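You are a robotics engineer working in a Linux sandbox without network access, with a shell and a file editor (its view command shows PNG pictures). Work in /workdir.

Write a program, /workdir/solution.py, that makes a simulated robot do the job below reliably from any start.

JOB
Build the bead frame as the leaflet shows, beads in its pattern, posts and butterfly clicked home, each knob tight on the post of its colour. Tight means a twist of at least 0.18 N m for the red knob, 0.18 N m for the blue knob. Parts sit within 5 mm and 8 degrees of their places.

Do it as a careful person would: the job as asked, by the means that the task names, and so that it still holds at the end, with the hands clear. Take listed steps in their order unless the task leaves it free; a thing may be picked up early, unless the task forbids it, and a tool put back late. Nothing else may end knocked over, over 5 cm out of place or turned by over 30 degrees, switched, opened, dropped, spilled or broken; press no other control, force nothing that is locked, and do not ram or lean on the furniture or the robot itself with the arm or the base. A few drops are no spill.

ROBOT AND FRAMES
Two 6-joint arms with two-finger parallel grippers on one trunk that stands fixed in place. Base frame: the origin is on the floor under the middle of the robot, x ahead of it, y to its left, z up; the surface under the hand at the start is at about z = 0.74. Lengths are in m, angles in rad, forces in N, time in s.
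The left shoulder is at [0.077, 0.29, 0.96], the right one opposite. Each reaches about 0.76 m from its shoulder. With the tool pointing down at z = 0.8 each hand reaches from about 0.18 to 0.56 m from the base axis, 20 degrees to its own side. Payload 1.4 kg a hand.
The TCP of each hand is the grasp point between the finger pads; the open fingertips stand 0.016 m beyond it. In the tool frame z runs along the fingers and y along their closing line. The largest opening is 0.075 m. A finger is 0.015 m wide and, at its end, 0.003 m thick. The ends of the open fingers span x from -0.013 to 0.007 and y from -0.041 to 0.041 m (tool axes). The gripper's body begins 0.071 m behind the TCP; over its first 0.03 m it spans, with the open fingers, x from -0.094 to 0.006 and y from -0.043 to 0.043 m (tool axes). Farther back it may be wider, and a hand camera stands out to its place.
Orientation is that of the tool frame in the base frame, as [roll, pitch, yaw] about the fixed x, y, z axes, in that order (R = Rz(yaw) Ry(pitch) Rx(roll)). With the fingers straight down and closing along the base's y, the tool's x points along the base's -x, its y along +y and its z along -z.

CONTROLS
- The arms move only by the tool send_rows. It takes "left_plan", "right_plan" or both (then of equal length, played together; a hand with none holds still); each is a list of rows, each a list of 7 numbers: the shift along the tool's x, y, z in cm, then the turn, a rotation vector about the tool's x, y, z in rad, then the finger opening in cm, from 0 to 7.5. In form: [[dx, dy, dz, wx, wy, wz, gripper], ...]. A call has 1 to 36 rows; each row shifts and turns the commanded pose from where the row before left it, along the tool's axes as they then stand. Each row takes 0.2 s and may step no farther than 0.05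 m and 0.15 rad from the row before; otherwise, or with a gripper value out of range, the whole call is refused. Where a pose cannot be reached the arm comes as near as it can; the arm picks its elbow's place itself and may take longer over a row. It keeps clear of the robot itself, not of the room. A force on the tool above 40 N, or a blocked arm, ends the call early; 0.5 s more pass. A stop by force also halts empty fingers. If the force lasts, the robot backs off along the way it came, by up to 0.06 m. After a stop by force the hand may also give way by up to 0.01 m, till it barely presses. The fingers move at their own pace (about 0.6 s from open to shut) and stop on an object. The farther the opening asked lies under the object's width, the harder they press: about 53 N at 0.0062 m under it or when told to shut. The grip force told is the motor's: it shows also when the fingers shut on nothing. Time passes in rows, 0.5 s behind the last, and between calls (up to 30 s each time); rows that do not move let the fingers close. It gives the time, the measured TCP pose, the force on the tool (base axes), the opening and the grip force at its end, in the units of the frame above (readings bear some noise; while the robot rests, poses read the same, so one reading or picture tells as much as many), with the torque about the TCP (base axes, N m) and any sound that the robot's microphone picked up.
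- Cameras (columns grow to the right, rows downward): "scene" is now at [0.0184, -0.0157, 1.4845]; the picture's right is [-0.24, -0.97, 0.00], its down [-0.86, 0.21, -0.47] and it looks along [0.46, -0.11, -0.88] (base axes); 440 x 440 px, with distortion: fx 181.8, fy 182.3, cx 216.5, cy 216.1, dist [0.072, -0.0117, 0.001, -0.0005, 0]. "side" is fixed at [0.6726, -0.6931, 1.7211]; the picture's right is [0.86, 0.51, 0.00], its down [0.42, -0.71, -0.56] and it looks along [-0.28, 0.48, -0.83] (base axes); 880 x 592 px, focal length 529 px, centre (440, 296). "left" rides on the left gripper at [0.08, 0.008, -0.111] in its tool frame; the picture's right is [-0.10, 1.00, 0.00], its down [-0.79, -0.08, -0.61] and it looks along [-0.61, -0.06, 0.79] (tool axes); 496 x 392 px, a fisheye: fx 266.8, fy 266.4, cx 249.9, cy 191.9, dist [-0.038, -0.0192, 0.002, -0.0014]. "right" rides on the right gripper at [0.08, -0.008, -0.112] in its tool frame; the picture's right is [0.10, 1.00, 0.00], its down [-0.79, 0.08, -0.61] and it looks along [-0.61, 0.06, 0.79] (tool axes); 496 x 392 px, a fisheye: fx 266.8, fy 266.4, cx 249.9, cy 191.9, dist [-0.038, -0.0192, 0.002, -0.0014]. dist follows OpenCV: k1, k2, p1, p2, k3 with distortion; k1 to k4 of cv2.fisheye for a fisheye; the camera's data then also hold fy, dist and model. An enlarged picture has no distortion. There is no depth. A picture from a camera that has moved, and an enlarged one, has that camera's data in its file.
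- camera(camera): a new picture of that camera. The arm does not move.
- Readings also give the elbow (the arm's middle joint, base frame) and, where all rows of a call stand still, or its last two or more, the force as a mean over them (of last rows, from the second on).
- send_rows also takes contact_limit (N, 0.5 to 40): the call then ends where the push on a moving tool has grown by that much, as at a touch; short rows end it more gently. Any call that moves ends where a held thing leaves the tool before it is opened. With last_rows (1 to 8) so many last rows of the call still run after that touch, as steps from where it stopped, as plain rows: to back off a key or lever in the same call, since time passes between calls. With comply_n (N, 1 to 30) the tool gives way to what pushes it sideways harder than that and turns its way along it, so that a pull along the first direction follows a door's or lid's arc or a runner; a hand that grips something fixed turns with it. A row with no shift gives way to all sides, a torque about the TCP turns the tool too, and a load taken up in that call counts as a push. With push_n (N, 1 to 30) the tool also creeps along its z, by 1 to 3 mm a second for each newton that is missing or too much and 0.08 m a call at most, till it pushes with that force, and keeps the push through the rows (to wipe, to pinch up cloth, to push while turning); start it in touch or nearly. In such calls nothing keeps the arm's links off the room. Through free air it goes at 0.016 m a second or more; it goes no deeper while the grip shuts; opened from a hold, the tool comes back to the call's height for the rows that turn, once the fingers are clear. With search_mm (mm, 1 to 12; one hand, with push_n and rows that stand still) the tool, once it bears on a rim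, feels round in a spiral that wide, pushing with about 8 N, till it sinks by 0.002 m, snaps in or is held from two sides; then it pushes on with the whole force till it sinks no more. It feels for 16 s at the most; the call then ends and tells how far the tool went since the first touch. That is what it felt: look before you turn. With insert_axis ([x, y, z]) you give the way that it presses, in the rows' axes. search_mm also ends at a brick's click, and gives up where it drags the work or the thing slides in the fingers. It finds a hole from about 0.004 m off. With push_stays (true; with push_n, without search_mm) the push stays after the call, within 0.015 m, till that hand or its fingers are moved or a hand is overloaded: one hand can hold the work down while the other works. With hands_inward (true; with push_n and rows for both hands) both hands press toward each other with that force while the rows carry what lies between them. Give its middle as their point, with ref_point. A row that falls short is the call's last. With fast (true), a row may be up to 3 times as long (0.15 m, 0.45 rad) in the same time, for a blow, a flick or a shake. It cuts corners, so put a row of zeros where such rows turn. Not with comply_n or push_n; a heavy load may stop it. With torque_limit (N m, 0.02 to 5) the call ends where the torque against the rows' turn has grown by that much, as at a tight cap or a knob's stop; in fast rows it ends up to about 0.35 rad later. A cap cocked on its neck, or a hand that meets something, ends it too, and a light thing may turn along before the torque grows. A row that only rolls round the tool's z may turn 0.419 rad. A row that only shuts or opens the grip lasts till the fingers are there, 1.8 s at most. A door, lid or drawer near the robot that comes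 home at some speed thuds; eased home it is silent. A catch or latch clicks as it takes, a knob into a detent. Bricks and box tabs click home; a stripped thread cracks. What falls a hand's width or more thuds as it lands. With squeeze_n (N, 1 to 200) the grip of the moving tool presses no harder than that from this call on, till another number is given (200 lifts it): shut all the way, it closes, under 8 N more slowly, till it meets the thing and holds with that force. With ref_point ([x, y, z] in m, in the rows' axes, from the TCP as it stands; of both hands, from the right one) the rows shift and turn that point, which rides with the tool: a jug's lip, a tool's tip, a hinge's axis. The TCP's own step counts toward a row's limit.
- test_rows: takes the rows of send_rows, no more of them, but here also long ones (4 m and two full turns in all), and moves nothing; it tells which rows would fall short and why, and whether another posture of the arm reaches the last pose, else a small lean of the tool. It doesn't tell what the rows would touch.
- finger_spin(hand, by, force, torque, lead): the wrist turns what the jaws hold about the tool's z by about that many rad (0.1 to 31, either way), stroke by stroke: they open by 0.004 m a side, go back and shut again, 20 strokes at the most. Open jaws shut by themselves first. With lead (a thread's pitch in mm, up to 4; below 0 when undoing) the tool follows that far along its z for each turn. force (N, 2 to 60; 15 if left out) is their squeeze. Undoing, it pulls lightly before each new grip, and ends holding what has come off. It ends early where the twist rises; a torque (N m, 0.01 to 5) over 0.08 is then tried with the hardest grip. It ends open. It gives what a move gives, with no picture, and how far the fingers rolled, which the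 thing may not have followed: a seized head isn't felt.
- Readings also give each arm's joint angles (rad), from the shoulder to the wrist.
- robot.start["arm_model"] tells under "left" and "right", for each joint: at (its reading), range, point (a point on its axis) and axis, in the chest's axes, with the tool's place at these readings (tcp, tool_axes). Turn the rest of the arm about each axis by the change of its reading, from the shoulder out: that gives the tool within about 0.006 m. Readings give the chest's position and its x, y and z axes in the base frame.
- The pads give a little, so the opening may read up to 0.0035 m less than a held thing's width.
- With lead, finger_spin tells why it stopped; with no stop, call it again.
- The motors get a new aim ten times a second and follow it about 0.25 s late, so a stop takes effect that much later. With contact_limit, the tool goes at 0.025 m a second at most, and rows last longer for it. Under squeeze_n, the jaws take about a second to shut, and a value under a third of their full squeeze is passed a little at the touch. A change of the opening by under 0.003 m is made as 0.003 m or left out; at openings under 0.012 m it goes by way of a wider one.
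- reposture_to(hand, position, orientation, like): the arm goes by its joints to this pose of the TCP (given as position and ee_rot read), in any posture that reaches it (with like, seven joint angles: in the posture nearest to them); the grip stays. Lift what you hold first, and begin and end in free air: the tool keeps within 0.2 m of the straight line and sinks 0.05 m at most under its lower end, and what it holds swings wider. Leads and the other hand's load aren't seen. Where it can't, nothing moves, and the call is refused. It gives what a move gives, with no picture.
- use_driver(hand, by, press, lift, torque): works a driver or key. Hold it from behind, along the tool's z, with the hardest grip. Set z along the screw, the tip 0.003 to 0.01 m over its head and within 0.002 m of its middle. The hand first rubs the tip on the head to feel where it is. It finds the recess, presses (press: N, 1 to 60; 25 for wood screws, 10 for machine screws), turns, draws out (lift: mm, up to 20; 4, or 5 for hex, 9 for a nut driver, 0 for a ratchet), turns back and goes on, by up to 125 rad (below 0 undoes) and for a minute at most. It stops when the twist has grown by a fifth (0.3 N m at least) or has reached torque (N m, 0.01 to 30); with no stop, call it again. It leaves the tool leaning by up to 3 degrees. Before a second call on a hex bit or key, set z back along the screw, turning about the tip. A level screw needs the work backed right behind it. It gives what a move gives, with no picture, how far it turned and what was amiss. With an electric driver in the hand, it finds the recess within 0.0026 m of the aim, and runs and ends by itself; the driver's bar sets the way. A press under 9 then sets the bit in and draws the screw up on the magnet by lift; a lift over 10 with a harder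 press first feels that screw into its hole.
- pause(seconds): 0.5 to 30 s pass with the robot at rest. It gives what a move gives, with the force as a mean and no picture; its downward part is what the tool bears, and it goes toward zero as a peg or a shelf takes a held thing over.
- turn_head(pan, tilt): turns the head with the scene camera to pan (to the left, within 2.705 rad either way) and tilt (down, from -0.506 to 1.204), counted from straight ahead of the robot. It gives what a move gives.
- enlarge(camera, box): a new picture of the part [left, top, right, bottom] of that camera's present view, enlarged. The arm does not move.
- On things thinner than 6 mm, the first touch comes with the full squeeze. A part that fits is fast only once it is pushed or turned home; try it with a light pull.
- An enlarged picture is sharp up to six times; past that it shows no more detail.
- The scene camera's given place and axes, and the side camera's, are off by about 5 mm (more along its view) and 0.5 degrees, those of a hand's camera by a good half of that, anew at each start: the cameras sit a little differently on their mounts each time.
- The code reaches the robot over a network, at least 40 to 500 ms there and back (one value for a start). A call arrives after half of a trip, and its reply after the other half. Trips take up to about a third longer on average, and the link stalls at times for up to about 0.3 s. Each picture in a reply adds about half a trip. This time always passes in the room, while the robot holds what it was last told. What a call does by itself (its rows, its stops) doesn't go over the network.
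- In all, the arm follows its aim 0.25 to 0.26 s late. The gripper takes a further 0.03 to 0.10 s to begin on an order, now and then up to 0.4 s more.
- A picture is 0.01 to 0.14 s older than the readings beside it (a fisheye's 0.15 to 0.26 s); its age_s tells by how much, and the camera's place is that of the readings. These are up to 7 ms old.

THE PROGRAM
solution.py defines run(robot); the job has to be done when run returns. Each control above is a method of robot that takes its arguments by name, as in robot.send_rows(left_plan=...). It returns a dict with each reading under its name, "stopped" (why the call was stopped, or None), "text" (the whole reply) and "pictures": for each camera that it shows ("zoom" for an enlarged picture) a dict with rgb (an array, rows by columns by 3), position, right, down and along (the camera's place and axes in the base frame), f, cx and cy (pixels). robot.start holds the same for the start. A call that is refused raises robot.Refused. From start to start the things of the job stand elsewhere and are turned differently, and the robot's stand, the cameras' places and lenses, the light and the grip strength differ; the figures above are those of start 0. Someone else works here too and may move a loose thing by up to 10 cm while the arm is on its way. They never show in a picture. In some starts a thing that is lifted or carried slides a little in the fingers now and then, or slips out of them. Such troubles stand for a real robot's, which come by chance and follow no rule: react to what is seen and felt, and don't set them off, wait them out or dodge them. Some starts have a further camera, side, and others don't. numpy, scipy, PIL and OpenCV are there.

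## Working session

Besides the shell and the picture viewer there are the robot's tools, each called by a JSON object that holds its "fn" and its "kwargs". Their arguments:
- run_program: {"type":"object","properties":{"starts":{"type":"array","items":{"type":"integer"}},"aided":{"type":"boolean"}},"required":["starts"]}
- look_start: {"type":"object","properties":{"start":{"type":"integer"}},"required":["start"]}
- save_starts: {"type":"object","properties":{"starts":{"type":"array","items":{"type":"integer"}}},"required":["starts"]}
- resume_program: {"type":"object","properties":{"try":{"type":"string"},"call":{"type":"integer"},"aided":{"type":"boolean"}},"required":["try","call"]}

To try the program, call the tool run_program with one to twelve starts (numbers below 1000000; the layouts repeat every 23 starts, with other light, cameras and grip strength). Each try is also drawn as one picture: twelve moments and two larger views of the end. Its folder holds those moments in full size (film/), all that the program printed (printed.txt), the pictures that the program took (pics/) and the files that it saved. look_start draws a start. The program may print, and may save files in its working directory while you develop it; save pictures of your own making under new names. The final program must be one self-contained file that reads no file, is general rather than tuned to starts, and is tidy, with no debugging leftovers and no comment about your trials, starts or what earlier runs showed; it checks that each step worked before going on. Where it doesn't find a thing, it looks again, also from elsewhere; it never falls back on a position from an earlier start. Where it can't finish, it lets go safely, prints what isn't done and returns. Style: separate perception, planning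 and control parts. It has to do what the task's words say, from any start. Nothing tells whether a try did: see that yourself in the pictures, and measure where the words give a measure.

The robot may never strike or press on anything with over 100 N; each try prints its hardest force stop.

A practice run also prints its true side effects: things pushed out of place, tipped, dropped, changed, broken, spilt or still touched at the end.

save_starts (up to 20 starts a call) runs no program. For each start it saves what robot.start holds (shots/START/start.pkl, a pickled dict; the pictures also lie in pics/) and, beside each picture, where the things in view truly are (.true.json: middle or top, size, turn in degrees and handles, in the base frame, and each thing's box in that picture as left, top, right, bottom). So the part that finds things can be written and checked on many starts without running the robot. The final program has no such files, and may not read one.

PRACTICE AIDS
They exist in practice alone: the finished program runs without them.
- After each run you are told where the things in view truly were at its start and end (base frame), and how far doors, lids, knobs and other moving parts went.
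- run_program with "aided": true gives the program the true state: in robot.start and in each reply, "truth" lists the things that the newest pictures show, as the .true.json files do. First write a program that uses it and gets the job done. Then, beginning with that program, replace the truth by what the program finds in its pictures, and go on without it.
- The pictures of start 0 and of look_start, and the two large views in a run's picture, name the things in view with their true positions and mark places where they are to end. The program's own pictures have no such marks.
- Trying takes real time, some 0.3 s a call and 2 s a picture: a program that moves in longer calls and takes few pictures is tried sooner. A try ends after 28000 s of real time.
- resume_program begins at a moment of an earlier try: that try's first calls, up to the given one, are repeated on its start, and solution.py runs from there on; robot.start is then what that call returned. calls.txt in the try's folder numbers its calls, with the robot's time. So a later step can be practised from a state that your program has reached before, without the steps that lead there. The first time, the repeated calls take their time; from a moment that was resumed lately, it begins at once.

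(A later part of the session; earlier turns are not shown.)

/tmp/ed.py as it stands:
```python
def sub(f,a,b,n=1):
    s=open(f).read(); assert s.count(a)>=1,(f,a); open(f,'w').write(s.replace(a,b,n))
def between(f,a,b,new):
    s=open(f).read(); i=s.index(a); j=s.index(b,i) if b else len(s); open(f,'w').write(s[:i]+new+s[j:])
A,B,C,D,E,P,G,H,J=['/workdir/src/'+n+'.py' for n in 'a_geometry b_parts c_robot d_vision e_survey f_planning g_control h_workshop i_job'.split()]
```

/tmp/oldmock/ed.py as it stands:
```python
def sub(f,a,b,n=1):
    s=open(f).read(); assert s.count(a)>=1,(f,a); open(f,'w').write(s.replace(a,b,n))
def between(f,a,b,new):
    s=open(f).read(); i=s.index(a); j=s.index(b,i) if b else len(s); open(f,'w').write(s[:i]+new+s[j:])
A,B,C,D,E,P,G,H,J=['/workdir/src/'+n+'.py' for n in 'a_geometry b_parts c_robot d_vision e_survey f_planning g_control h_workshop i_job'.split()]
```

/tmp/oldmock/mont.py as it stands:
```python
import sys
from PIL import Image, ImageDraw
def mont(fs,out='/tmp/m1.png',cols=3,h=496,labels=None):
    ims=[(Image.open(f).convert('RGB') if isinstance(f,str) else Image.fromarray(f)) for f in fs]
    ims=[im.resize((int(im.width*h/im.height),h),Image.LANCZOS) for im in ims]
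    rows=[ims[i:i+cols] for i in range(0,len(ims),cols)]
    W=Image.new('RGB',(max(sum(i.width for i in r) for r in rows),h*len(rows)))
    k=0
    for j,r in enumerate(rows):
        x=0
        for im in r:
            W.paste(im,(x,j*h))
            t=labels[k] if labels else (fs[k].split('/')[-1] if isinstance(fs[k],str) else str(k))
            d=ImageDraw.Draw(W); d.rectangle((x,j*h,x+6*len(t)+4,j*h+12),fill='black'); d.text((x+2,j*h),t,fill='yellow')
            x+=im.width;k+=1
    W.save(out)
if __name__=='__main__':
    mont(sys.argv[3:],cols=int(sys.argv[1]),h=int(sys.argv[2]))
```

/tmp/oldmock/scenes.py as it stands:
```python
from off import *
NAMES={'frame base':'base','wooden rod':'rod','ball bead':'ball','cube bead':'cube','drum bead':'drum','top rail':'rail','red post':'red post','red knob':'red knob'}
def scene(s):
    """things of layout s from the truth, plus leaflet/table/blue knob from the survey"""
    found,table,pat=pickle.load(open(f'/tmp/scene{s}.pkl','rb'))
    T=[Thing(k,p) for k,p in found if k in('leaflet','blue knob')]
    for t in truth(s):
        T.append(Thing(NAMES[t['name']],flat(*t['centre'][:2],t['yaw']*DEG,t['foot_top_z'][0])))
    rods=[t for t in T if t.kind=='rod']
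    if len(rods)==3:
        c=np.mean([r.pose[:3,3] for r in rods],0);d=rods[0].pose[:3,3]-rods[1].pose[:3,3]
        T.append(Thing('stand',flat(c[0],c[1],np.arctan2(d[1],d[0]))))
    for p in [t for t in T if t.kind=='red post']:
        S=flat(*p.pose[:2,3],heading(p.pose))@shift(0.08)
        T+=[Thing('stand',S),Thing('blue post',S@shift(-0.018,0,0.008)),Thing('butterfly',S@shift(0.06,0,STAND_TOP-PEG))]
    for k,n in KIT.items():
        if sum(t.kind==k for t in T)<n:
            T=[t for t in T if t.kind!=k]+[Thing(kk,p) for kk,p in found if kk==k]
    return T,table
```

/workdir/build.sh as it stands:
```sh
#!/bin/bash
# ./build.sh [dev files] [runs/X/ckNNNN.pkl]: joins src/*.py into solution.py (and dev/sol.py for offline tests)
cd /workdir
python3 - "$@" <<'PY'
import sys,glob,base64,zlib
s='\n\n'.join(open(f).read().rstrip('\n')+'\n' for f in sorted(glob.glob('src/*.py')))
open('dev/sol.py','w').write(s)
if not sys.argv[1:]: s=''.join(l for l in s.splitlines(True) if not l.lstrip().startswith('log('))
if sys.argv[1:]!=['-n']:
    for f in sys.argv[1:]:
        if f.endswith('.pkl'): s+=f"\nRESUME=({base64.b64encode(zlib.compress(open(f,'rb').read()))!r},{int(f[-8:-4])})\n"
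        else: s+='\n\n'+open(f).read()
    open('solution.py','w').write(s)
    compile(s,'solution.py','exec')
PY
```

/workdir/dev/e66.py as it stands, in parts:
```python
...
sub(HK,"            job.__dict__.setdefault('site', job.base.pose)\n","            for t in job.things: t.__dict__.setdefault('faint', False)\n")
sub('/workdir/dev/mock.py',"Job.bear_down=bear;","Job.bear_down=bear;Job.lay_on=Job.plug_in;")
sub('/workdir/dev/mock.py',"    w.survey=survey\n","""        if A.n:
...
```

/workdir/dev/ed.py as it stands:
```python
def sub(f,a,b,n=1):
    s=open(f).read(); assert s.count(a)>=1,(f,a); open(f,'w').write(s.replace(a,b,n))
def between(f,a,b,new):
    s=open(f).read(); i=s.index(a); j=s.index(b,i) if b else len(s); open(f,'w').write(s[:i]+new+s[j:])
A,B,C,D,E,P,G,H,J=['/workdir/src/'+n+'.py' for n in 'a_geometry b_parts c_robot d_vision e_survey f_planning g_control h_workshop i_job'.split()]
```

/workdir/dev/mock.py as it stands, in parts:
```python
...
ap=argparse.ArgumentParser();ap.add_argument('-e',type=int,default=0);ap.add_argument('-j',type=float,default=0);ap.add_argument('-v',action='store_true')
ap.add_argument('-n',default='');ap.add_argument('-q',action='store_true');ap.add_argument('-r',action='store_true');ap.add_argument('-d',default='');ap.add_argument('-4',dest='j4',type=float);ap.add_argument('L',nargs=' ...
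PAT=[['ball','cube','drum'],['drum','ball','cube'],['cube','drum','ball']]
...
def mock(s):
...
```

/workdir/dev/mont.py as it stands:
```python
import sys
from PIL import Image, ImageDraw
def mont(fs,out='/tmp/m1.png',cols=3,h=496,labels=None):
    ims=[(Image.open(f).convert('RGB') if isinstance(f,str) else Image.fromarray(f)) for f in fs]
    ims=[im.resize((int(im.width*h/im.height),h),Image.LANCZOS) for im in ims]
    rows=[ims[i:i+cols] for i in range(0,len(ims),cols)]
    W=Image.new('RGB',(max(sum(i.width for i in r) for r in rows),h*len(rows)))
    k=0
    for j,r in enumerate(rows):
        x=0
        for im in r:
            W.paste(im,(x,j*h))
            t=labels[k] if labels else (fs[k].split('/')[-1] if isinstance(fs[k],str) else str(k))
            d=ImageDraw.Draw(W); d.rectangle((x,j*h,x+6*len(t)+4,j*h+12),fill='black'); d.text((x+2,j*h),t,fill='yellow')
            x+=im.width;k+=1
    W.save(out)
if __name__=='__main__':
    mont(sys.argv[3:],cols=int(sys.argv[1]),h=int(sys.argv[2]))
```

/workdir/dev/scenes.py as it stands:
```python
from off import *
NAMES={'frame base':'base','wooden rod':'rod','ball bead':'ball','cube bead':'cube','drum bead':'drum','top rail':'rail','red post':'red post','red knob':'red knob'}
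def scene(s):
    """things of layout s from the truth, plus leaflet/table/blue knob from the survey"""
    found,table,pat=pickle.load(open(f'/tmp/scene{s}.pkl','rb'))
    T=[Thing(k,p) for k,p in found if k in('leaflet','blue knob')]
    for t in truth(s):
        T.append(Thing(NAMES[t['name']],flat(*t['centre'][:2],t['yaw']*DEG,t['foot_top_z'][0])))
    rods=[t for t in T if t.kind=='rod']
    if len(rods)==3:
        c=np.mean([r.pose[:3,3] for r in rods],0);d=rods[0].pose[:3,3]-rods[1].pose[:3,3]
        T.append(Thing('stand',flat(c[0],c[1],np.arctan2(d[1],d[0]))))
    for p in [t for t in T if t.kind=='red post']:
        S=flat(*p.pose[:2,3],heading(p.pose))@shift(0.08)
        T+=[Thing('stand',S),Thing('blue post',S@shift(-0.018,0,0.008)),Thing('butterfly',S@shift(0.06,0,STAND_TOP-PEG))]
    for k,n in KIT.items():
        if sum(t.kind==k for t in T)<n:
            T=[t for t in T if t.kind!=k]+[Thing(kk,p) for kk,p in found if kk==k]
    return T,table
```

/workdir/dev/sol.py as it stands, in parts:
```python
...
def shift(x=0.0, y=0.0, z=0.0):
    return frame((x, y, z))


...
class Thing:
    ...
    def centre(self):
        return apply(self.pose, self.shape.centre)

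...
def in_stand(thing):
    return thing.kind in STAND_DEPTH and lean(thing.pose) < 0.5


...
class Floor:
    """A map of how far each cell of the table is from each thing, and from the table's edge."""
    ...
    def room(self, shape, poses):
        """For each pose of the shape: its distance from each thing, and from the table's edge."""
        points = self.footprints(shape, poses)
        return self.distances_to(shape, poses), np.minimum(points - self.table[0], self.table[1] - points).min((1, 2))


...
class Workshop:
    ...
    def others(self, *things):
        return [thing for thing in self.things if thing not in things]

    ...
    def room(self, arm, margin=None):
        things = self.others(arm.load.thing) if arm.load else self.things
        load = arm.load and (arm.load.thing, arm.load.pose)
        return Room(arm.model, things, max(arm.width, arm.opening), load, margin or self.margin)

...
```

```bash
cd /workdir/dev; sleep 45; grep -ah "^[0-9]" /tmp/m_a.txt | sed "s/'(blind[^']*',* *//g" | cut -c1-200; cat > /tmp/e4.py <<'E'
from ed import *
f='/workdir/dev/mock.py'
sub(f,"ap.add_argument('-n',default='');","ap.add_argument('-m',type=int,default=0);ap.add_argument('-n',default='');")
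sub(f,"        if A.n:\n","""        for t in rng.permutation([t for t in w.things if t.kind not in ('stand','leaflet') and not in_stand(t)])[:A.m]:
            fl=Floor(w.others(t),w.table)
            for _ in range(100):
                a=rng.uniform(0,7);p=shift(*rng.uniform(.04,.1)*np.array([np.cos(a),np.sin(a)]))@t.pose;r,e=fl.room(t.shape,p[None])
                if r.min()>.012 and e[0]>0.01: t.pose=p;OUT.append(f'MOVED {t.kind} {t.centre[:2].round(2)}');break
        if A.n:
""")
E
PYTHONPATH=.:$PYTHONPATH python3 /tmp/e4.py; pgrep -fa mock.py
```

```text
3 OK [3, 3] site(0.35,0.26,90) moves 15 [] 74s
9 OK [3, 3] site(0.34,0.01,-90) moves 6 ['DRAG cube r0.710'] 44s
10 OK [3, 3] site(0.29,-0.33,-90) moves 4 [] 42s
10 OK [3, 3] site(0.29,-0.33,-90) moves 4 [] 62s
0 OK [-10, 21] site(0.28,0.01,-90) moves 6 [] 45s
1 OK [6, -1] site(0.36,0.02,90) moves 5 ['DRAG drum r0.704', ] 36s
2 OK [25, 10] site(0.38,-0.29,-90) moves 3 [] 37s
3 OK [7, 11] site(0.33,0.07,90) moves 7 [] 41s
4 OK [9, -19] site(0.33,0.01,90) moves 6 [] 38s
5 OK [10, -22] site(0.33,-0.01,-90) moves 6 ['DRAG red knob r0.698'] 43s
6 OK [-7, 3] site(0.34,0.02,-90) moves 6 [] 37s
7 OK [-5, -2] site(0.31,-0.31,-90) moves 7 [] 43s
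8 OK [10, 17] site(0.31,-0.34,90) moves 5 [] 38s
18157 timeout 400 python3 mock.py -v -e 1 -j 0.01 0 1 2 3 4 5 6 7 8 9 10
```

```bash
cd /workdir; ./build.sh; cp solution.py /tmp/clean_051.py; rm -rf /tmp/src_051 /tmp/mk; cp -r src /tmp/src_051; mkdir /tmp/mk; cp dev/*.py /tmp/mk/; cd /tmp/mk; export PYTHONPATH=/tmp/mk:$PYTHONPATH OMP_NUM_THREADS=1; (setsid nohup bash -c 'for e in 2 4 6; do python3 mock.py -v -r -e $e -j 0.008 -m 3 > /tmp/mk/o$e.txt 2>&1; done' >/dev/null 2>&1 &); (setsid nohup bash -c 'for e in 3 5 7; do python3 mock.py -v -e $e -j 0.008 -m 3 > /tmp/mk/o$e.txt 2>&1; done' >/dev/null 2>&1 &)
```

```text
(no output)
```

{"fn": "run_program", "kwargs": {"starts": [208,209,210,211,212,215,216,217,218,219,223,227]}}

```text
start 208: the program ran to its end; ended at 2159 s after 1484 calls; force stops 1, the hardest at 40 N; side effects: none; picture: runs/051_start208/film.png
truly, at the start (base frame, m): frame base middle [0.53, -0.113, 0.762], turned 82.0 degrees; wooden rod middle [0.591, 0.268, 0.827], turned -176.0 degrees; wooden rod middle [0.595, 0.203, 0.827], turned -176.0 degrees; wooden rod middle [0.599, 0.138, 0.827], turned -176.0 degrees; ball bead middle [0.501, 0.338, 0.757], turned -65.0 degrees; ball bead middle [0.511, 0.15, 0.757], turned 37.0 degrees; ball bead middle [0.316, 0.403, 0.757], turned 58.0 degrees; cube bead middle [0.309, 0.036, 0.757], turned 39.0 degrees; cube bead middle [0.327, 0.259, 0.757], turned -159.0 degrees; cube bead middle [0.307, 0.143, 0.757], turned -140.0 degrees; drum bead middle [0.333, -0.131, 0.757], turned 73.0 degrees; drum bead middle [0.758, 0.271, 0.757], turned 165.0 degrees; drum bead middle [0.405, 0.326, 0.757], turned 107.0 degrees; top rail middle [0.368, -0.516, 0.754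], turned 78.0 degrees; red post middle [0.638, -0.367, 0.843], turned -108.0 degrees; red knob middle [0.375, -0.223, 0.75], turned -75.0 degrees
truly, at the end (base frame, m): frame base middle [0.348, 0.018, 0.762], turned 88.0 degrees; wooden rod middle [0.346, -0.046, 0.842], turned 43.0 degrees; wooden rod middle [0.349, 0.018, 0.842], turned 153.0 degrees; wooden rod middle [0.351, 0.082, 0.842], turned -173.0 degrees; ball bead middle [0.349, 0.017, 0.836], turned -84.0 degrees; ball bead middle [0.351, 0.082, 0.871], turned -133.0 degrees; ball bead middle [0.346, -0.046, 0.801], turned -51.0 degrees; cube bead middle [0.347, -0.047, 0.871], turned 88.0 degrees; cube bead middle [0.35, 0.081, 0.836], turned 84.0 degrees; cube bead middle [0.349, 0.019, 0.801], turned -92.0 degrees; drum bead middle [0.347, -0.045, 0.836], turned -80.0 degrees; drum bead middle [0.349, 0.019, 0.871], turned -169.0 degrees; drum bead middle [0.35, 0.082, 0.801], turned 112.0 degrees; top rail middle [0.348, 0.018, 0.926], turned -92.0 degrees; red post middle [0.344, -0.117, 0.858], turned -2.0 degrees; red knob middle [0.344, -0.117, 0.951], turned -143.0 degrees
The bead frame is built.

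start 209: the program ran to its end; ended at 1717 s after 1365 calls; force stops 0; side effects: none; picture: runs/051_start209/film.png
truly, at the start (base frame, m): frame base middle [0.397, -0.229, 0.762], turned -3.0 degrees; wooden rod middle [0.515, 0.044, 0.827], turned -170.0 degrees; wooden rod middle [0.526, -0.02, 0.827], turned -170.0 degrees; wooden rod middle [0.537, -0.084, 0.827], turned -170.0 degrees; ball bead middle [0.323, -0.059, 0.757], turned -130.0 degrees; ball bead middle [0.241, -0.101, 0.757], turned -122.0 degrees; ball bead middle [0.425, 0.229, 0.757], turned -168.0 degrees; cube bead middle [0.254, 0.199, 0.757], turned -141.0 degrees; cube bead middle [0.563, 0.207, 0.757], turned 59.0 degrees; cube bead middle [0.43, 0.056, 0.757], turned -93.0 degrees; drum bead middle [0.421, 0.116, 0.757], turned 86.0 degrees; drum bead middle [0.317, 0.091, 0.757], turned -46.0 degrees; drum bead middle [0.343, 0.193, 0.757], turned -90.0 degrees; top rail middle [0.288, -0.575, 0.754], turned -73.0 degrees; red post middle [0.429, -0.578, 0.843], turned -75.0 degrees; red knob middle [0.48, -0.386, 0.75], turned 78.0 degrees
truly, at the end (base frame, m): frame base middle [0.374, -0.302, 0.762], turned -91.0 degrees; wooden rod middle [0.372, -0.366, 0.842], turned -163.0 degrees; wooden rod middle [0.374, -0.302, 0.842], turned -160.0 degrees; wooden rod middle [0.375, -0.238, 0.842], turned 168.0 degrees; ball bead middle [0.376, -0.239, 0.801], turned -174.0 degrees; ball bead middle [0.374, -0.303, 0.836], turned 128.0 degrees; ball bead middle [0.372, -0.365, 0.871], turned 150.0 degrees; cube bead middle [0.373, -0.366, 0.836], turned 178.0 degrees; cube bead middle [0.377, -0.238, 0.871], turned -1.0 degrees; cube bead middle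 [0.374, -0.303, 0.801], turned 179.0 degrees; drum bead middle [0.372, -0.366, 0.801], turned 41.0 degrees; drum bead middle [0.374, -0.301, 0.871], turned -138.0 degrees; drum bead middle [0.376, -0.237, 0.836], turned 113.0 degrees; top rail middle [0.374, -0.302, 0.926], turned -91.0 degrees; red post middle [0.377, -0.167, 0.858], turned -91.0 degrees; red knob middle [0.377, -0.167, 0.951], turned 20.0 degrees
Trouble: the drum is not where it was seen.
Trouble: the blue post is not where it was seen.
The bead frame is built.

start 210: the program ran to its end; ended at 1845 s after 1501 calls; force stops 0; side effects: none; picture: runs/051_start210/film.png
truly, at the start (base frame, m): frame base middle [0.488, -0.017, 0.762], turned 98.0 degrees; wooden rod middle [0.668, 0.381, 0.827], turned -153.0 degrees; wooden rod middle [0.697, 0.324, 0.827], turned -153.0 degrees; wooden rod middle [0.727, 0.266, 0.827], turned -153.0 degrees; ball bead middle [0.326, 0.005, 0.757], turned -149.0 degrees; ball bead middle [0.451, 0.473, 0.757], turned 8.0 degrees; ball bead middle [0.435, 0.389, 0.757], turned 85.0 degrees; cube bead middle [0.52, 0.416, 0.757], turned 6.0 degrees; cube bead middle [0.351, 0.266, 0.757], turned 168.0 degrees; cube bead middle [0.3, -0.088, 0.757], turned -104.0 degrees; drum bead middle [0.298, 0.173, 0.757], turned -86.0 degrees; drum bead middle [0.414, 0.302, 0.757], turned -174.0 degrees; drum bead middle [0.379, 0.497, 0.757], turned -129.0 degrees; top rail middle [0.345, -0.296, 0.754], turned -91.0 degrees; red post middle [0.555, -0.284, 0.843], turned -106.0 degrees; red knob middle [0.267, -0.169, 0.75], turned 67.0 degrees
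truly, at the end (base frame, m): frame base middle [0.34, 0.012, 0.762], turned 89.0 degrees; wooden rod middle [0.339, -0.052, 0.842], turned 56.0 degrees; wooden rod middle [0.341, 0.012, 0.842], turned 133.0 degrees; wooden rod middle [0.342, 0.076, 0.842], turned 100.0 degrees; ball bead middle [0.339, -0.053, 0.801], turned 164.0 degrees; ball bead middle [0.341, 0.012, 0.836], turned -160.0 degrees; ball bead middle [0.342, 0.077, 0.871], turned -97.0 degrees; cube bead middle [0.338, -0.052, 0.871], turned 178.0 degrees; cube bead middle [0.342, 0.077, 0.836], turned -91.0 degrees; cube bead middle [0.341, 0.013, 0.801], turned -1.0 degrees; drum bead middle [0.339, -0.053, 0.836], turned -36.0 degrees; drum bead middle [0.342, 0.076, 0.801], turned 108.0 degrees; drum bead middle [0.34, 0.012, 0.871], turned -157.0 degrees; top rail middle [0.34, 0.012, 0.926], turned -91.0 degrees; red post middle [0.338, -0.123, 0.858], turned -1.0 degrees; red knob middle [0.338, -0.123, 0.951], turned -136.0 degrees
The bead frame is built.

start 211: the program ran to its end; ended at 624 s after 512 calls; force stops 0; side effects: none; picture: runs/051_start211/film.png
truly, at the start (base frame, m): frame base middle [0.51, -0.037, 0.762], turned 104.0 degrees; wooden rod middle [0.544, 0.338, 0.827], turned 174.0 degrees; wooden rod middle [0.537, 0.274, 0.827], turned 174.0 degrees; wooden rod middle [0.529, 0.209, 0.827], turned 174.0 degrees; ball bead middle [0.277, 0.05, 0.757], turned -77.0 degrees; ball bead middle [0.399, 0.215, 0.757], turned -15.0 degrees; ball bead middle [0.311, 0.293, 0.757], turned -34.0 degrees; cube bead middle [0.285, 0.115, 0.757], turned 180.0 degrees; cube bead middle [0.415, 0.307, 0.757], turned -39.0 degrees; cube bead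 middle [0.305, -0.021, 0.757], turned 146.0 degrees; drum bead middle [0.547, 0.484, 0.757], turned 35.0 degrees; drum bead middle [0.447, 0.442, 0.757], turned -147.0 degrees; drum bead middle [0.757, 0.368, 0.757], turned -14.0 degrees; top rail middle [0.35, -0.389, 0.754], turned 91.0 degrees; red post middle [0.55, -0.282, 0.843], turned -83.0 degrees; red knob middle [0.465, -0.509, 0.75], turned -15.0 degrees
truly, at the end (base frame, m): frame base middle [0.417, 0.33, 0.788], turned 164.0 degrees; wooden rod middle [0.351, 0.349, 0.865], turned -94.0 degrees; wooden rod middle [0.474, 0.313, 0.87], turned -92.0 degrees; wooden rod middle [0.413, 0.331, 0.868], turned -50.0 degrees; ball bead middle [0.342, 0.457, 0.757], turned 47.0 degrees; ball bead middle [0.359, 0.342, 0.758], turned 17.0 degrees; ball bead middle [0.43, 0.408, 0.761], turned 121.0 degrees; cube bead middle [0.371, 0.397, 0.757], turned -132.0 degrees; cube bead middle [0.415, 0.307, 0.757], turned -39.0 degrees; cube bead middle [0.442, -0.257, 0.757], turned -150.0 degrees; drum bead middle [0.547, 0.484, 0.757], turned 35.0 degrees; drum bead middle [0.445, 0.446, 0.757], turned -146.0 degrees; drum bead middle [0.757, 0.368, 0.757], turned -14.0 degrees; top rail middle [0.35, -0.389, 0.754], turned 91.0 degrees; red post middle [0.55, -0.282, 0.843], turned -83.0 degrees; red knob middle [0.465, -0.509, 0.75], turned -15.0 degrees
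Trouble: the left arm was held up on its way.
Trouble: the ball has slipped out of the left hand.
Trouble: the ball is not in its place.
Trouble: the frame is not to be found.
Trouble: the frame is not to be found.
Trouble: the frame is not to be found.
Giving up: the same step has failed again and again.
Not built in: ball, cube, drum, drum, ball, cube, cube, drum, ball, red post, blue post, rail, red knob, blue knob, butterfly.

start 212: the program ran to its end; ended at 1987 s after 1497 calls; force stops 0; side effects: none; picture: runs/051_start212/film.png
truly, at the start (base frame, m): frame base middle [0.5, -0.155, 0.762], turned -90.0 degrees; wooden rod middle [0.524, 0.215, 0.827], turned -176.0 degrees; wooden rod middle [0.528, 0.151, 0.827], turned -176.0 degrees; wooden rod middle [0.533, 0.086, 0.827], turned -176.0 degrees; ball bead middle [0.366, 0.024, 0.757], turned -60.0 degrees; ball bead middle [0.3, -0.244, 0.757], turned 114.0 degrees; ball bead middle [0.441, 0.234, 0.757], turned 67.0 degrees; cube bead middle [0.386, 0.092, 0.757], turned -115.0 degrees; cube bead middle [0.336, 0.268, 0.757], turned -137.0 degrees; cube bead middle [0.62, -0.172, 0.757], turned 94.0 degrees; drum bead middle [0.331, 0.351, 0.757], turned -168.0 degrees; drum bead middle [0.374, -0.051, 0.757], turned -147.0 degrees; drum bead middle [0.613, 0.233, 0.757], turned 16.0 degrees; top rail middle [0.426, -0.564, 0.754], turned 86.0 degrees; red post middle [0.518, -0.455, 0.843], turned -65.0 degrees; red knob middle [0.701, -0.45, 0.75], turned 111.0 degrees
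truly, at the end (base frame, m): frame base middle [0.353, 0.002, 0.762], turned -87.0 degrees; wooden rod middle [0.35, 0.067, 0.842], turned -174.0 degrees; wooden rod middle [0.353, 0.003, 0.842], turned 158.0 degrees; wooden rod middle [0.356, -0.061, 0.842], turned 178.0 degrees; ball bead middle [0.353, 0.003, 0.836], turned -11.0 degrees; ball bead middle [0.356, -0.061, 0.871], turned 94.0 degrees; ball bead middle [0.349, 0.067, 0.801], turned 89.0 degrees; cube bead middle [0.353, 0.002, 0.801], turned 93.0 degrees; cube bead middle [0.351, 0.067, 0.871], turned -178.0 degrees; cube bead middle [0.355, -0.061, 0.836], turned 93.0 degrees; drum bead middle [0.349, 0.067, 0.836], turned 122.0 degrees; drum bead middle [0.356, -0.061, 0.801], turned -102.0 degrees; drum bead middle [0.352, 0.003, 0.871], turned -68.0 degrees; top rail middle [0.353, 0.003, 0.926], turned -87.0 degrees; red post middle [0.347, 0.137, 0.858], turned 3.0 degrees; red knob middle [0.347, 0.137, 0.951], turned 46.0 degrees
The bead frame is built.

start 215: the program ran to its end; ended at 942 s after 814 calls; force stops 0; side effects: none; picture: runs/051_start215/film.png
truly, at the start (base frame, m): frame base middle [0.299, -0.36, 0.762], turned 93.0 degrees; wooden rod middle [0.466, 0.005, 0.827], turned -176.0 degrees; wooden rod middle [0.471, -0.059, 0.827], turned -176.0 degrees; wooden rod middle [0.475, -0.124, 0.827], turned -176.0 degrees; ball bead middle [0.26, -0.123, 0.757], turned -52.0 degrees; ball bead middle [0.513, -0.278, 0.757], turned 117.0 degrees; ball bead middle [0.337, 0.171, 0.757], turned 170.0 degrees; cube bead middle [0.328, -0.105, 0.757], turned 174.0 degrees; cube bead middle [0.659, -0.036, 0.757], turned 119.0 degrees; cube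 bead middle [0.39, -0.101, 0.757], turned 32.0 degrees; drum bead middle [0.372, 0.0, 0.757], turned 141.0 degrees; drum bead middle [0.673, 0.053, 0.757], turned 166.0 degrees; drum bead middle [0.239, 0.104, 0.757], turned -49.0 degrees; top rail middle [0.24, -0.727, 0.754], turned 104.0 degrees; red post middle [0.448, -0.649, 0.843], turned -83.0 degrees; red knob middle [0.528, -0.4, 0.75], turned 86.0 degrees
truly, at the end (base frame, m): frame base middle [0.33, -0.339, 0.762], turned 91.0 degrees; wooden rod middle [0.329, -0.275, 0.842], turned 154.0 degrees; wooden rod middle [0.33, -0.339, 0.842], turned 80.0 degrees; wooden rod middle [0.331, -0.403, 0.842], turned 147.0 degrees; ball bead middle [0.331, -0.403, 0.801], turned 165.0 degrees; ball bead middle [0.331, -0.34, 0.836], turned 96.0 degrees; ball bead middle [0.33, -0.274, 0.871], turned 115.0 degrees; cube bead middle [0.33, -0.339, 0.801], turned -180.0 degrees; cube bead middle [0.332, -0.404, 0.871], turned -4.0 degrees; cube bead middle [0.329, -0.274, 0.836], turned 91.0 degrees; drum bead middle [0.329, -0.275, 0.801], turned 92.0 degrees; drum bead middle [0.331, -0.34, 0.871], turned 66.0 degrees; drum bead middle [0.332, -0.403, 0.836], turned -161.0 degrees; top rail middle [0.24, -0.727, 0.754], turned 104.0 degrees; red post middle [0.332, -0.474, 0.858], turned 1.0 degrees; red knob middle [0.528, -0.4, 0.75], turned 86.0 degrees
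Trouble: a pose is out of the right arm's reach.
Trouble: the right arm was held up on its way.
Trouble: a pose is out of the right arm's reach.
Trouble: no rail is within reach.
Trouble: no rail is within reach.
Trouble: no rail is within reach.
Trouble: no rail is within reach.
Trouble: no rail is within reach.
Trouble: no rail is within reach.
Giving up: the same step has failed again and again.
Not built in: rail, red knob, blue knob, butterfly.

start 216: the program ran to its end; ended at 2021 s after 1600 calls; force stops 0; side effects: none; picture: runs/051_start216/film.png
truly, at the start (base frame, m): frame base middle [0.533, -0.158, 0.762], turned -92.0 degrees; wooden rod middle [0.566, 0.207, 0.827], turned 176.0 degrees; wooden rod middle [0.562, 0.143, 0.827], turned 176.0 degrees; wooden rod middle [0.558, 0.078, 0.827], turned 176.0 degrees; ball bead middle [0.466, 0.215, 0.757], turned 95.0 degrees; ball bead middle [0.4, -0.011, 0.757], turned 23.0 degrees; ball bead middle [0.32, -0.087, 0.757], turned -142.0 degrees; cube bead middle [0.341, 0.242, 0.757], turned 69.0 degrees; cube bead middle [0.451, 0.099, 0.757], turned -60.0 degrees; cube bead middle [0.754, 0.15, 0.757], turned 131.0 degrees; drum bead middle [0.382, 0.177, 0.757], turned -179.0 degrees; drum bead middle [0.367, 0.099, 0.757], turned 168.0 degrees; drum bead middle [0.412, 0.322, 0.757], turned -15.0 degrees; top rail middle [0.351, -0.381, 0.754], turned -100.0 degrees; red post middle [0.469, -0.461, 0.843], turned -85.0 degrees; red knob middle [0.52, -0.394, 0.75], turned 86.0 degrees
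truly, at the end (base frame, m): frame base middle [0.351, 0.022, 0.762], turned -91.0 degrees; wooden rod middle [0.352, 0.086, 0.842], turned 55.0 degrees; wooden rod middle [0.351, 0.022, 0.842], turned 71.0 degrees; wooden rod middle [0.349, -0.042, 0.842], turned -178.0 degrees; ball bead middle [0.351, 0.023, 0.836], turned 106.0 degrees; ball bead middle [0.349, -0.043, 0.871], turned -28.0 degrees; ball bead middle [0.351, 0.086, 0.801], turned 144.0 degrees; cube bead middle [0.348, -0.042, 0.836], turned 88.0 degrees; cube bead middle [0.351, 0.022, 0.801], turned -1.0 degrees; cube bead middle [0.352, 0.085, 0.871], turned 177.0 degrees; drum bead middle [0.349, -0.041, 0.801], turned 135.0 degrees; drum bead middle [0.353, 0.085, 0.836], turned 41.0 degrees; drum bead middle [0.352, 0.022, 0.871], turned -74.0 degrees; top rail middle [0.351, 0.022, 0.926], turned -92.0 degrees; red post middle [0.354, 0.157, 0.858], turned 89.0 degrees; red knob middle [0.354, 0.157, 0.951], turned 37.0 degrees
Trouble: the rail is not where it was seen.
The bead frame is built.

start 217: the program ran to its end; ended at 1678 s after 1596 calls; force stops 0; side effects: none; picture: runs/051_start217/film.png
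truly, at the start (base frame, m): frame base middle [0.479, -0.146, 0.762], turned -93.0 degrees; wooden rod middle [0.451, 0.241, 0.827], turned -171.0 degrees; wooden rod middle [0.461, 0.177, 0.827], turned -171.0 degrees; wooden rod middle [0.472, 0.113, 0.827], turned -171.0 degrees; ball bead middle [0.346, 0.067, 0.757], turned 172.0 degrees; ball bead middle [0.347, 0.319, 0.757], turned -75.0 degrees; ball bead middle [0.241, 0.111, 0.757], turned 87.0 degrees; cube bead middle [0.267, 0.006, 0.757], turned -138.0 degrees; cube bead middle [0.421, 0.35, 0.757], turned -49.0 degrees; cube bead middle [0.327, 0.159, 0.757], turned 106.0 degrees; drum bead middle [0.322, -0.087, 0.757], turned -134.0 degrees; drum bead middle [0.252, 0.275, 0.757], turned 118.0 degrees; drum bead middle [0.242, 0.2, 0.757], turned -115.0 degrees; top rail middle [0.297, -0.394, 0.754], turned -85.0 degrees; red post middle [0.481, -0.444, 0.843], turned -91.0 degrees; red knob middle [0.574, -0.514, 0.75], turned 59.0 degrees
truly, at the end (base frame, m): frame base middle [0.325, -0.329, 0.762], turned -93.0 degrees; wooden rod middle [0.322, -0.393, 0.842], turned 178.0 degrees; wooden rod middle [0.326, -0.329, 0.842], turned 52.0 degrees; wooden rod middle [0.329, -0.265, 0.842], turned 76.0 degrees; ball bead middle [0.328, -0.264, 0.801], turned 110.0 degrees; ball bead middle [0.323, -0.393, 0.871], turned -113.0 degrees; ball bead middle [0.326, -0.33, 0.836], turned -179.0 degrees; cube bead middle [0.323, -0.393, 0.836], turned 87.0 degrees; cube bead middle [0.33, -0.266, 0.871], turned -93.0 degrees; cube bead middle [0.325, -0.328, 0.801], turned -93.0 degrees; drum bead middle [0.323, -0.392, 0.801], turned 9.0 degrees; drum bead middle [0.326, -0.329, 0.871],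 turned 176.0 degrees; drum bead middle [0.33, -0.266, 0.836], turned 22.0 degrees; top rail middle [0.326, -0.328, 0.926], turned -93.0 degrees; red post middle [0.332, -0.194, 0.858], turned 87.0 degrees; red knob middle [0.332, -0.194, 0.951], turned -5.0 degrees
The bead frame is built.

start 218: the program ran to its end; ended at 1694 s after 1646 calls; force stops 0; side effects: none; picture: runs/051_start218/film.png
truly, at the start (base frame, m): frame base middle [0.52, -0.086, 0.762], turned -96.0 degrees; wooden rod middle [0.575, 0.303, 0.827], turned 177.0 degrees; wooden rod middle [0.571, 0.238, 0.827], turned 177.0 degrees; wooden rod middle [0.568, 0.173, 0.827], turned 177.0 degrees; ball bead middle [0.44, 0.356, 0.757], turned -124.0 degrees; ball bead middle [0.367, 0.057, 0.757], turned 78.0 degrees; ball bead middle [0.47, 0.198, 0.757], turned -95.0 degrees; cube bead middle [0.371, -0.044, 0.757], turned 162.0 degrees; cube bead middle [0.395, 0.438, 0.757], turned 154.0 degrees; cube bead middle [0.283, -0.106, 0.757], turned -13.0 degrees; drum bead middle [0.383, -0.149, 0.757], turned 107.0 degrees; drum bead middle [0.394, 0.274, 0.757], turned -32.0 degrees; drum bead middle [0.737, 0.282, 0.757], turned -85.0 degrees; top rail middle [0.34, -0.473, 0.754], turned -69.0 degrees; red post middle [0.48, -0.4, 0.843], turned -68.0 degrees; red knob middle [0.77, -0.416, 0.75], turned -33.0 degrees
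truly, at the end (base frame, m): frame base middle [0.34, 0.02, 0.762], turned -90.0 degrees; wooden rod middle [0.339, 0.02, 0.842], turned 87.0 degrees; wooden rod middle [0.339, 0.084, 0.842], turned 68.0 degrees; wooden rod middle [0.34, -0.044, 0.842], turned 63.0 degrees; ball bead middle [0.34, 0.083, 0.801], turned -110.0 degrees; ball bead middle [0.34, -0.043, 0.871], turned -137.0 degrees; ball bead middle [0.339, 0.02, 0.836], turned -81.0 degrees; cube bead middle [0.339, 0.02, 0.801], turned 90.0 degrees; cube bead middle [0.339, 0.084, 0.871], turned 90.0 degrees; cube bead middle [0.341, -0.044, 0.836], turned -89.0 degrees; drum bead middle [0.338, 0.083, 0.836], turned 101.0 degrees; drum bead middle [0.34, -0.043, 0.801], turned -13.0 degrees; drum bead middle [0.34, 0.02, 0.871], turned -89.0 degrees; top rail middle [0.339, 0.021, 0.926], turned 90.0 degrees; red post middle [0.339, 0.155, 0.858], turned 0.0 degrees; red knob middle [0.339, 0.155, 0.951], turned -92.0 degrees
The bead frame is built.

start 219: the program ran to its end; ended at 1585 s after 1443 calls; force stops 0; side effects: none; picture: runs/051_start219/film.png
truly, at the start (base frame, m): frame base middle [0.437, -0.207, 0.762], turned 15.0 degrees; wooden rod middle [0.58, 0.185, 0.827], turned 180.0 degrees; wooden rod middle [0.58, 0.12, 0.827], turned 180.0 degrees; wooden rod middle [0.58, 0.055, 0.827], turned 180.0 degrees; ball bead middle [0.299, 0.271, 0.757], turned 118.0 degrees; ball bead middle [0.482, 0.024, 0.757], turned -126.0 degrees; ball bead middle [0.726, 0.202, 0.757], turned 31.0 degrees; cube bead middle [0.41, 0.138, 0.757], turned -124.0 degrees; cube bead middle [0.427, 0.223, 0.757], turned 11.0 degrees; cube bead middle [0.315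, 0.092, 0.757], turned -54.0 degrees; drum bead middle [0.408, 0.051, 0.757], turned 156.0 degrees; drum bead middle [0.385, 0.295, 0.757], turned 108.0 degrees; drum bead middle [0.493, 0.282, 0.757], turned -111.0 degrees; top rail middle [0.364, -0.551, 0.754], turned -89.0 degrees; red post middle [0.591, -0.386, 0.843], turned -103.0 degrees; red knob middle [0.439, -0.535, 0.75], turned -18.0 degrees
truly, at the end (base frame, m): frame base middle [0.335, -0.024, 0.762], turned 92.0 degrees; wooden rod middle [0.338, -0.088, 0.842], turned 171.0 degrees; wooden rod middle [0.336, -0.024, 0.842], turned 152.0 degrees; wooden rod middle [0.334, 0.04, 0.842], turned -145.0 degrees; ball bead middle [0.335, -0.024, 0.836], turned -15.0 degrees; ball bead middle [0.339, -0.087, 0.801], turned -92.0 degrees; ball bead middle [0.334, 0.04, 0.871], turned -46.0 degrees; cube bead middle [0.335, -0.024, 0.801], turned -88.0 degrees; cube bead middle [0.334, 0.039, 0.836], turned 2.0 degrees; cube bead middle [0.338, -0.087, 0.871], turned -178.0 degrees; drum bead middle [0.339, -0.088, 0.836], turned -131.0 degrees; drum bead middle [0.337, -0.023, 0.871], turned -62.0 degrees; drum bead middle [0.334, 0.039, 0.801], turned -118.0 degrees; top rail middle [0.336, -0.024, 0.926], turned 92.0 degrees; red post middle [0.34, -0.159, 0.858], turned 2.0 degrees; red knob middle [0.34, -0.159, 0.951], turned 157.0 degrees
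The bead frame is built.

start 223: the program ran to its end; ended at 1893 s after 1565 calls; force stops 0; side effects: none; picture: runs/051_start223/film.png
truly, at the start (base frame, m): frame base middle [0.512, -0.074, 0.762], turned -89.0 degrees; wooden rod middle [0.639, 0.3, 0.827], turned -166.0 degrees; wooden rod middle [0.655, 0.237, 0.827], turned -166.0 degrees; wooden rod middle [0.671, 0.174, 0.827], turned -166.0 degrees; ball bead middle [0.381, -0.043, 0.757], turned -124.0 degrees; ball bead middle [0.358, 0.122, 0.757], turned 154.0 degrees; ball bead middle [0.312, 0.383, 0.757], turned 15.0 degrees; cube bead middle [0.546, 0.296, 0.757], turned -76.0 degrees; cube bead middle [0.479, 0.436, 0.757], turned -129.0 degrees; cube bead middle [0.3, -0.08, 0.757], turned 113.0 degrees; drum bead middle [0.537, 0.195, 0.757], turned 123.0 degrees; drum bead middle [0.305, 0.009, 0.757], turned 164.0 degrees; drum bead middle [0.394, 0.324, 0.757], turned -62.0 degrees; top rail middle [0.313, -0.419, 0.754], turned 105.0 degrees; red post middle [0.451, -0.384, 0.843], turned -86.0 degrees; red knob middle [0.299, -0.15, 0.75], turned -140.0 degrees
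truly, at the end (base frame, m): frame base middle [0.345, 0.05, 0.762], turned -91.0 degrees; wooden rod middle [0.345, 0.114, 0.842], turned 77.0 degrees; wooden rod middle [0.345, 0.051, 0.842], turned 109.0 degrees; wooden rod middle [0.344, -0.013, 0.842], turned 137.0 degrees; ball bead middle [0.345, 0.114, 0.801], turned -130.0 degrees; ball bead middle [0.345, 0.052, 0.836], turned 37.0 degrees; ball bead middle [0.343, -0.013, 0.871], turned 178.0 degrees; cube bead middle [0.346, 0.114, 0.871], turned -1.0 degrees; cube bead middle [0.344, -0.014, 0.836], turned 180.0 degrees; cube bead middle [0.345, 0.051, 0.801], turned 179.0 degrees; drum bead middle [0.346, 0.115, 0.836], turned 60.0 degrees; drum bead middle [0.343, -0.014, 0.801], turned -176.0 degrees; drum bead middle [0.346, 0.051, 0.871], turned -87.0 degrees; top rail middle [0.345, 0.051, 0.926], turned -91.0 degrees; red post middle [0.346, 0.185, 0.858], turned -1.0 degrees; red knob middle [0.346, 0.185, 0.951], turned 130.0 degrees
The bead frame is built.

start 227: the program ran to its end; ended at 1898 s after 1530 calls; force stops 0; side effects: none; picture: runs/051_start227/film.png
truly, at the start (base frame, m): frame base middle [0.5, -0.005, 0.762], turned -90.0 degrees; wooden rod middle [0.607, 0.411, 0.827], turned 171.0 degrees; wooden rod middle [0.597, 0.346, 0.827], turned 171.0 degrees; wooden rod middle [0.588, 0.282, 0.827], turned 171.0 degrees; ball bead middle [0.451, 0.318, 0.757], turned 86.0 degrees; ball bead middle [0.364, -0.069, 0.757], turned 80.0 degrees; ball bead middle [0.387, 0.459, 0.757], turned 127.0 degrees; cube bead middle [0.355, 0.159, 0.757], turned -163.0 degrees; cube bead middle [0.499, 0.494, 0.757], turned 139.0 degrees; cube bead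 middle [0.378, 0.019, 0.757], turned -82.0 degrees; drum bead middle [0.326, 0.246, 0.757], turned -24.0 degrees; drum bead middle [0.413, 0.246, 0.757], turned 10.0 degrees; drum bead middle [0.495, 0.212, 0.757], turned -67.0 degrees; top rail middle [0.313, -0.279, 0.754], turned -81.0 degrees; red post middle [0.662, -0.277, 0.843], turned -94.0 degrees; red knob middle [0.523, -0.234, 0.75], turned 168.0 degrees
truly, at the end (base frame, m): frame base middle [0.353, -0.001, 0.762], turned -92.0 degrees; wooden rod middle [0.351, -0.065, 0.842], turned 33.0 degrees; wooden rod middle [0.353, -0.001, 0.842], turned 58.0 degrees; wooden rod middle [0.355, 0.063, 0.842], turned 53.0 degrees; ball bead middle [0.354, -0.001, 0.836], turned 94.0 degrees; ball bead middle [0.352, -0.066, 0.871], turned -127.0 degrees; ball bead middle [0.355, 0.064, 0.801], turned 107.0 degrees; cube bead middle [0.352, -0.066, 0.836], turned 88.0 degrees; cube bead middle [0.355, 0.062, 0.871], turned 178.0 degrees; cube bead middle [0.353, -0.001, 0.801], turned 178.0 degrees; drum bead middle [0.354, -0.002, 0.871], turned -65.0 degrees; drum bead middle [0.356, 0.063, 0.836], turned 1.0 degrees; drum bead middle [0.352, -0.066, 0.801], turned -179.0 degrees; top rail middle [0.353, -0.001, 0.926], turned 88.0 degrees; red post middle [0.357, 0.134, 0.858], turned -92.0 degrees; red knob middle [0.357, 0.134, 0.951], turned 132.0 degrees
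The bead frame is built.
```

```bash
cd /workdir; ls runs/051_start211 runs/051_start211/film; cat runs/051_start211/printed.txt; sed -n '330,470p' runs/051_start211/calls.txt | grep -v enlarge | tr '\n' ';' | sed 's/ s send_rows//g'; echo; grep -ah "^[0-9]" /tmp/mk/o*.txt | grep -c OK;  grep -aH "FAILED" /tmp/mk/o*.txt | sed "s/'(blind[^']*',* *//g" | cut -c1-220
```

```text
runs/051_start211:
calls.txt
film
film.png
pics
printed.txt
solution.py

runs/051_start211/film:
00_0s.png
01_24s.png
02_69s.png
03_91s.png
04_118s.png
05_149s.png
06_207s.png
07_256s.png
08_320s.png
09_401s.png
10_556s.png
11_624s.png
Trouble: the left arm was held up on its way.
Trouble: the ball has slipped out of the left hand.
Trouble: the ball is not in its place.
Trouble: the frame is not to be found.
Trouble: the frame is not to be found.
Trouble: the frame is not to be found.
Giving up: the same step has failed again and again.
Not built in: ball, cube, drum, drum, ball, cube, cube, drum, ball, red post, blue post, rail, red knob, blue knob, butterfly.
332 436.5;336 441.4;337 442.9;338 444.4;339 445.5;340 447.5;346 450.9;347 454.3;350 455.8;353 457.5;354 458.6;355 459.7;356 460.9;357 461.9;358 467.3;363 471.4;372 475.8;373 476.8;378 479.1;383 481.2;388 483.5;393 485.7;394 489.2;395 490.7;396 492.2;397 493.3;398 495.2;404 499.4;405 505.0;408 506.9;411 508.4;412 509.3;413 510.2;414 511.1;415 512.7;416 514.2;417 519.6;418 520.5;419 526.4;420 527.5;421 528.4;422 532.3;431 543.1;434 551.0;437 553.9;438 556.1;441 558.0;444 559.5;445 560.4;446 561.4;447 562.2;448 563.9;449 565.4;450 568.7;457 571.7;458 572.7;463 575.1;468 580.0;469 582.7;470 583.8;
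0grep: /tmp/mk/o*.txt: No such file or directory
grep: /tmp/mk/o*.txt: No such file or directory
```

View /workdir/runs/051_start211/film.png

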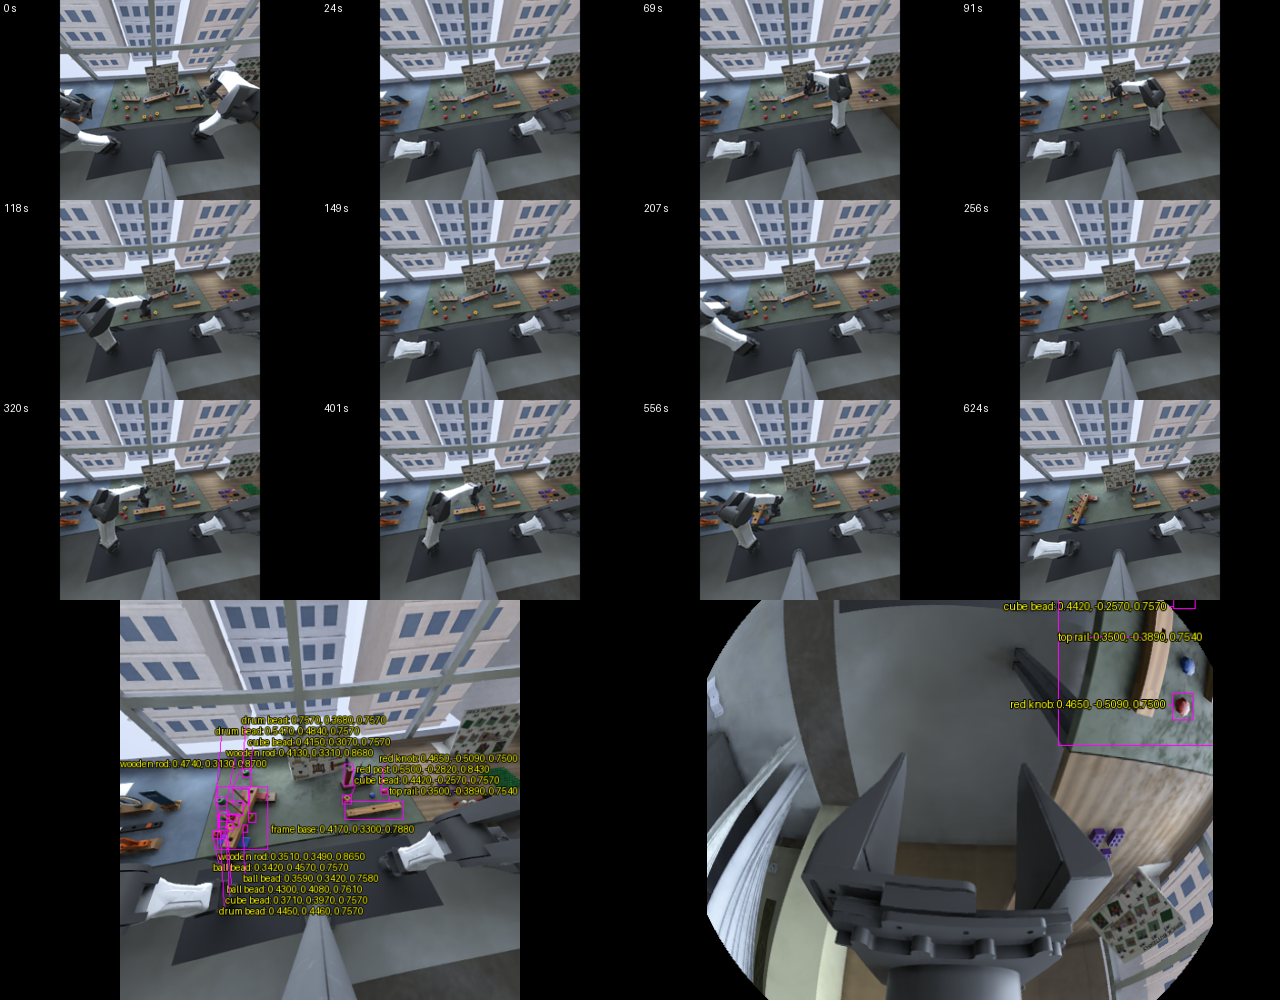

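```bash
cd /workdir; ls /tmp/mk | head -3; pgrep -fa mock.py; R=runs/051_start211; ls $R/pics/*.png | awk -F/ '{print $NF}' | awk -F_ '$1>=335 && $1<=445' | tr '\n' ' '; ls $R/pics | wc -l
```

```text
base0.py
cal.py
cal2.py
335_zoom.png 336_zoom.png 337_zoom.png 338_zoom.png 341_zoom.png 342_zoom.png 344_zoom.png 345_zoom.png 353_zoom.png 354_zoom.png 355_zoom.png 357_zoom.png 358_zoom.png 359_zoom.png 360_zoom.png 361_zoom.png 362_zoom.png 363_zoom.png 364_zoom.png 365_zoom.png 368_zoom.png 369_zoom.png 370_zoom.png 372_zoom.png 373_zoom.png 374_zoom.png 380_zoom.png 381_zoom.png 383_zoom.png 384_zoom.png 385_zoom.png 388_zoom.png 389_zoom.png 391_zoom.png 392_zoom.png 399_zoom.png 400_zoom.png 401_zoom.png 402_zoom.png 404_zoom.png 406_zoom.png 407_zoom.png 408_zoom.png 409_zoom.png 410_zoom.png 411_zoom.png 412_zoom.png 415_zoom.png 416_zoom.png 417_zoom.png 418_zoom.png 420_zoom.png 421_zoom.png 422_zoom.png 423_zoom.png 425_zoom.png 426_zoom.png 427_zoom.png 428_zoom.png 430_zoom.png 431_zoom.png 432_zoom.png 433_zoom.png 440_zoom.png 441_zoom.png 442_zoom.png 443_zoom.png 444_zoom.png 598
```

```bash
cd /workdir; R=runs/051_start211; cat $R/pics/404_zoom.json | head -c 700; echo; sed -n '395,440p' $R/calls.txt | awk '{printf "%s:%s:%s ", $1,$2,substr($4,1,1)}'; echo; python3 dev/mont.py 6 260 $(for n in 385 388 389 391 392 399 400 401 402 404 406 407 408 409 410 411 412 415 416 417 418 420 421 422 423 425 426 427 428 430; do echo $R/pics/${n}_zoom.png; done)
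```

```text
{"position": [0.3181, 0.0471, 1.0065], "right": [-0.4676, 0.8835, 0.0263], "down": [0.5399, 0.2618, 0.8], "along": [0.6999, 0.3883, -0.5994], "f": 434.2, "cx": 247.6, "cy": 295.5, "age_s": 0.243}
395:490.7:s 396:492.2:s 397:493.3:s 398:495.2:s 399:495.4:e 400:495.7:e 401:496.1:e 402:496.4:e 403:496.7:e 404:499.4:s 405:505.0:s 406:505.2:e 407:505.5:e 408:506.9:s 409:507.1:e 410:507.4:e 411:508.4:s 412:509.3:s 413:510.2:s 414:511.1:s 415:512.7:s 416:514.2:s 417:519.6:s 418:520.5:s 419:526.4:s 420:527.5:s 421:528.4:s 422:532.3:s 423:532.5:e 424:532.8:e 425:533.1:e 426:533.4:e 427:533.7:e 428:534.0:e 429:534.3:e 430:534.7:e 431:543.1:s 432:543.3:e 433:543.6:e 434:551.0:s 435:551.2:e 436:551.5:e 437:553.9:s 438:556.1:s 439:556.2:e 440:556.6:e 
```

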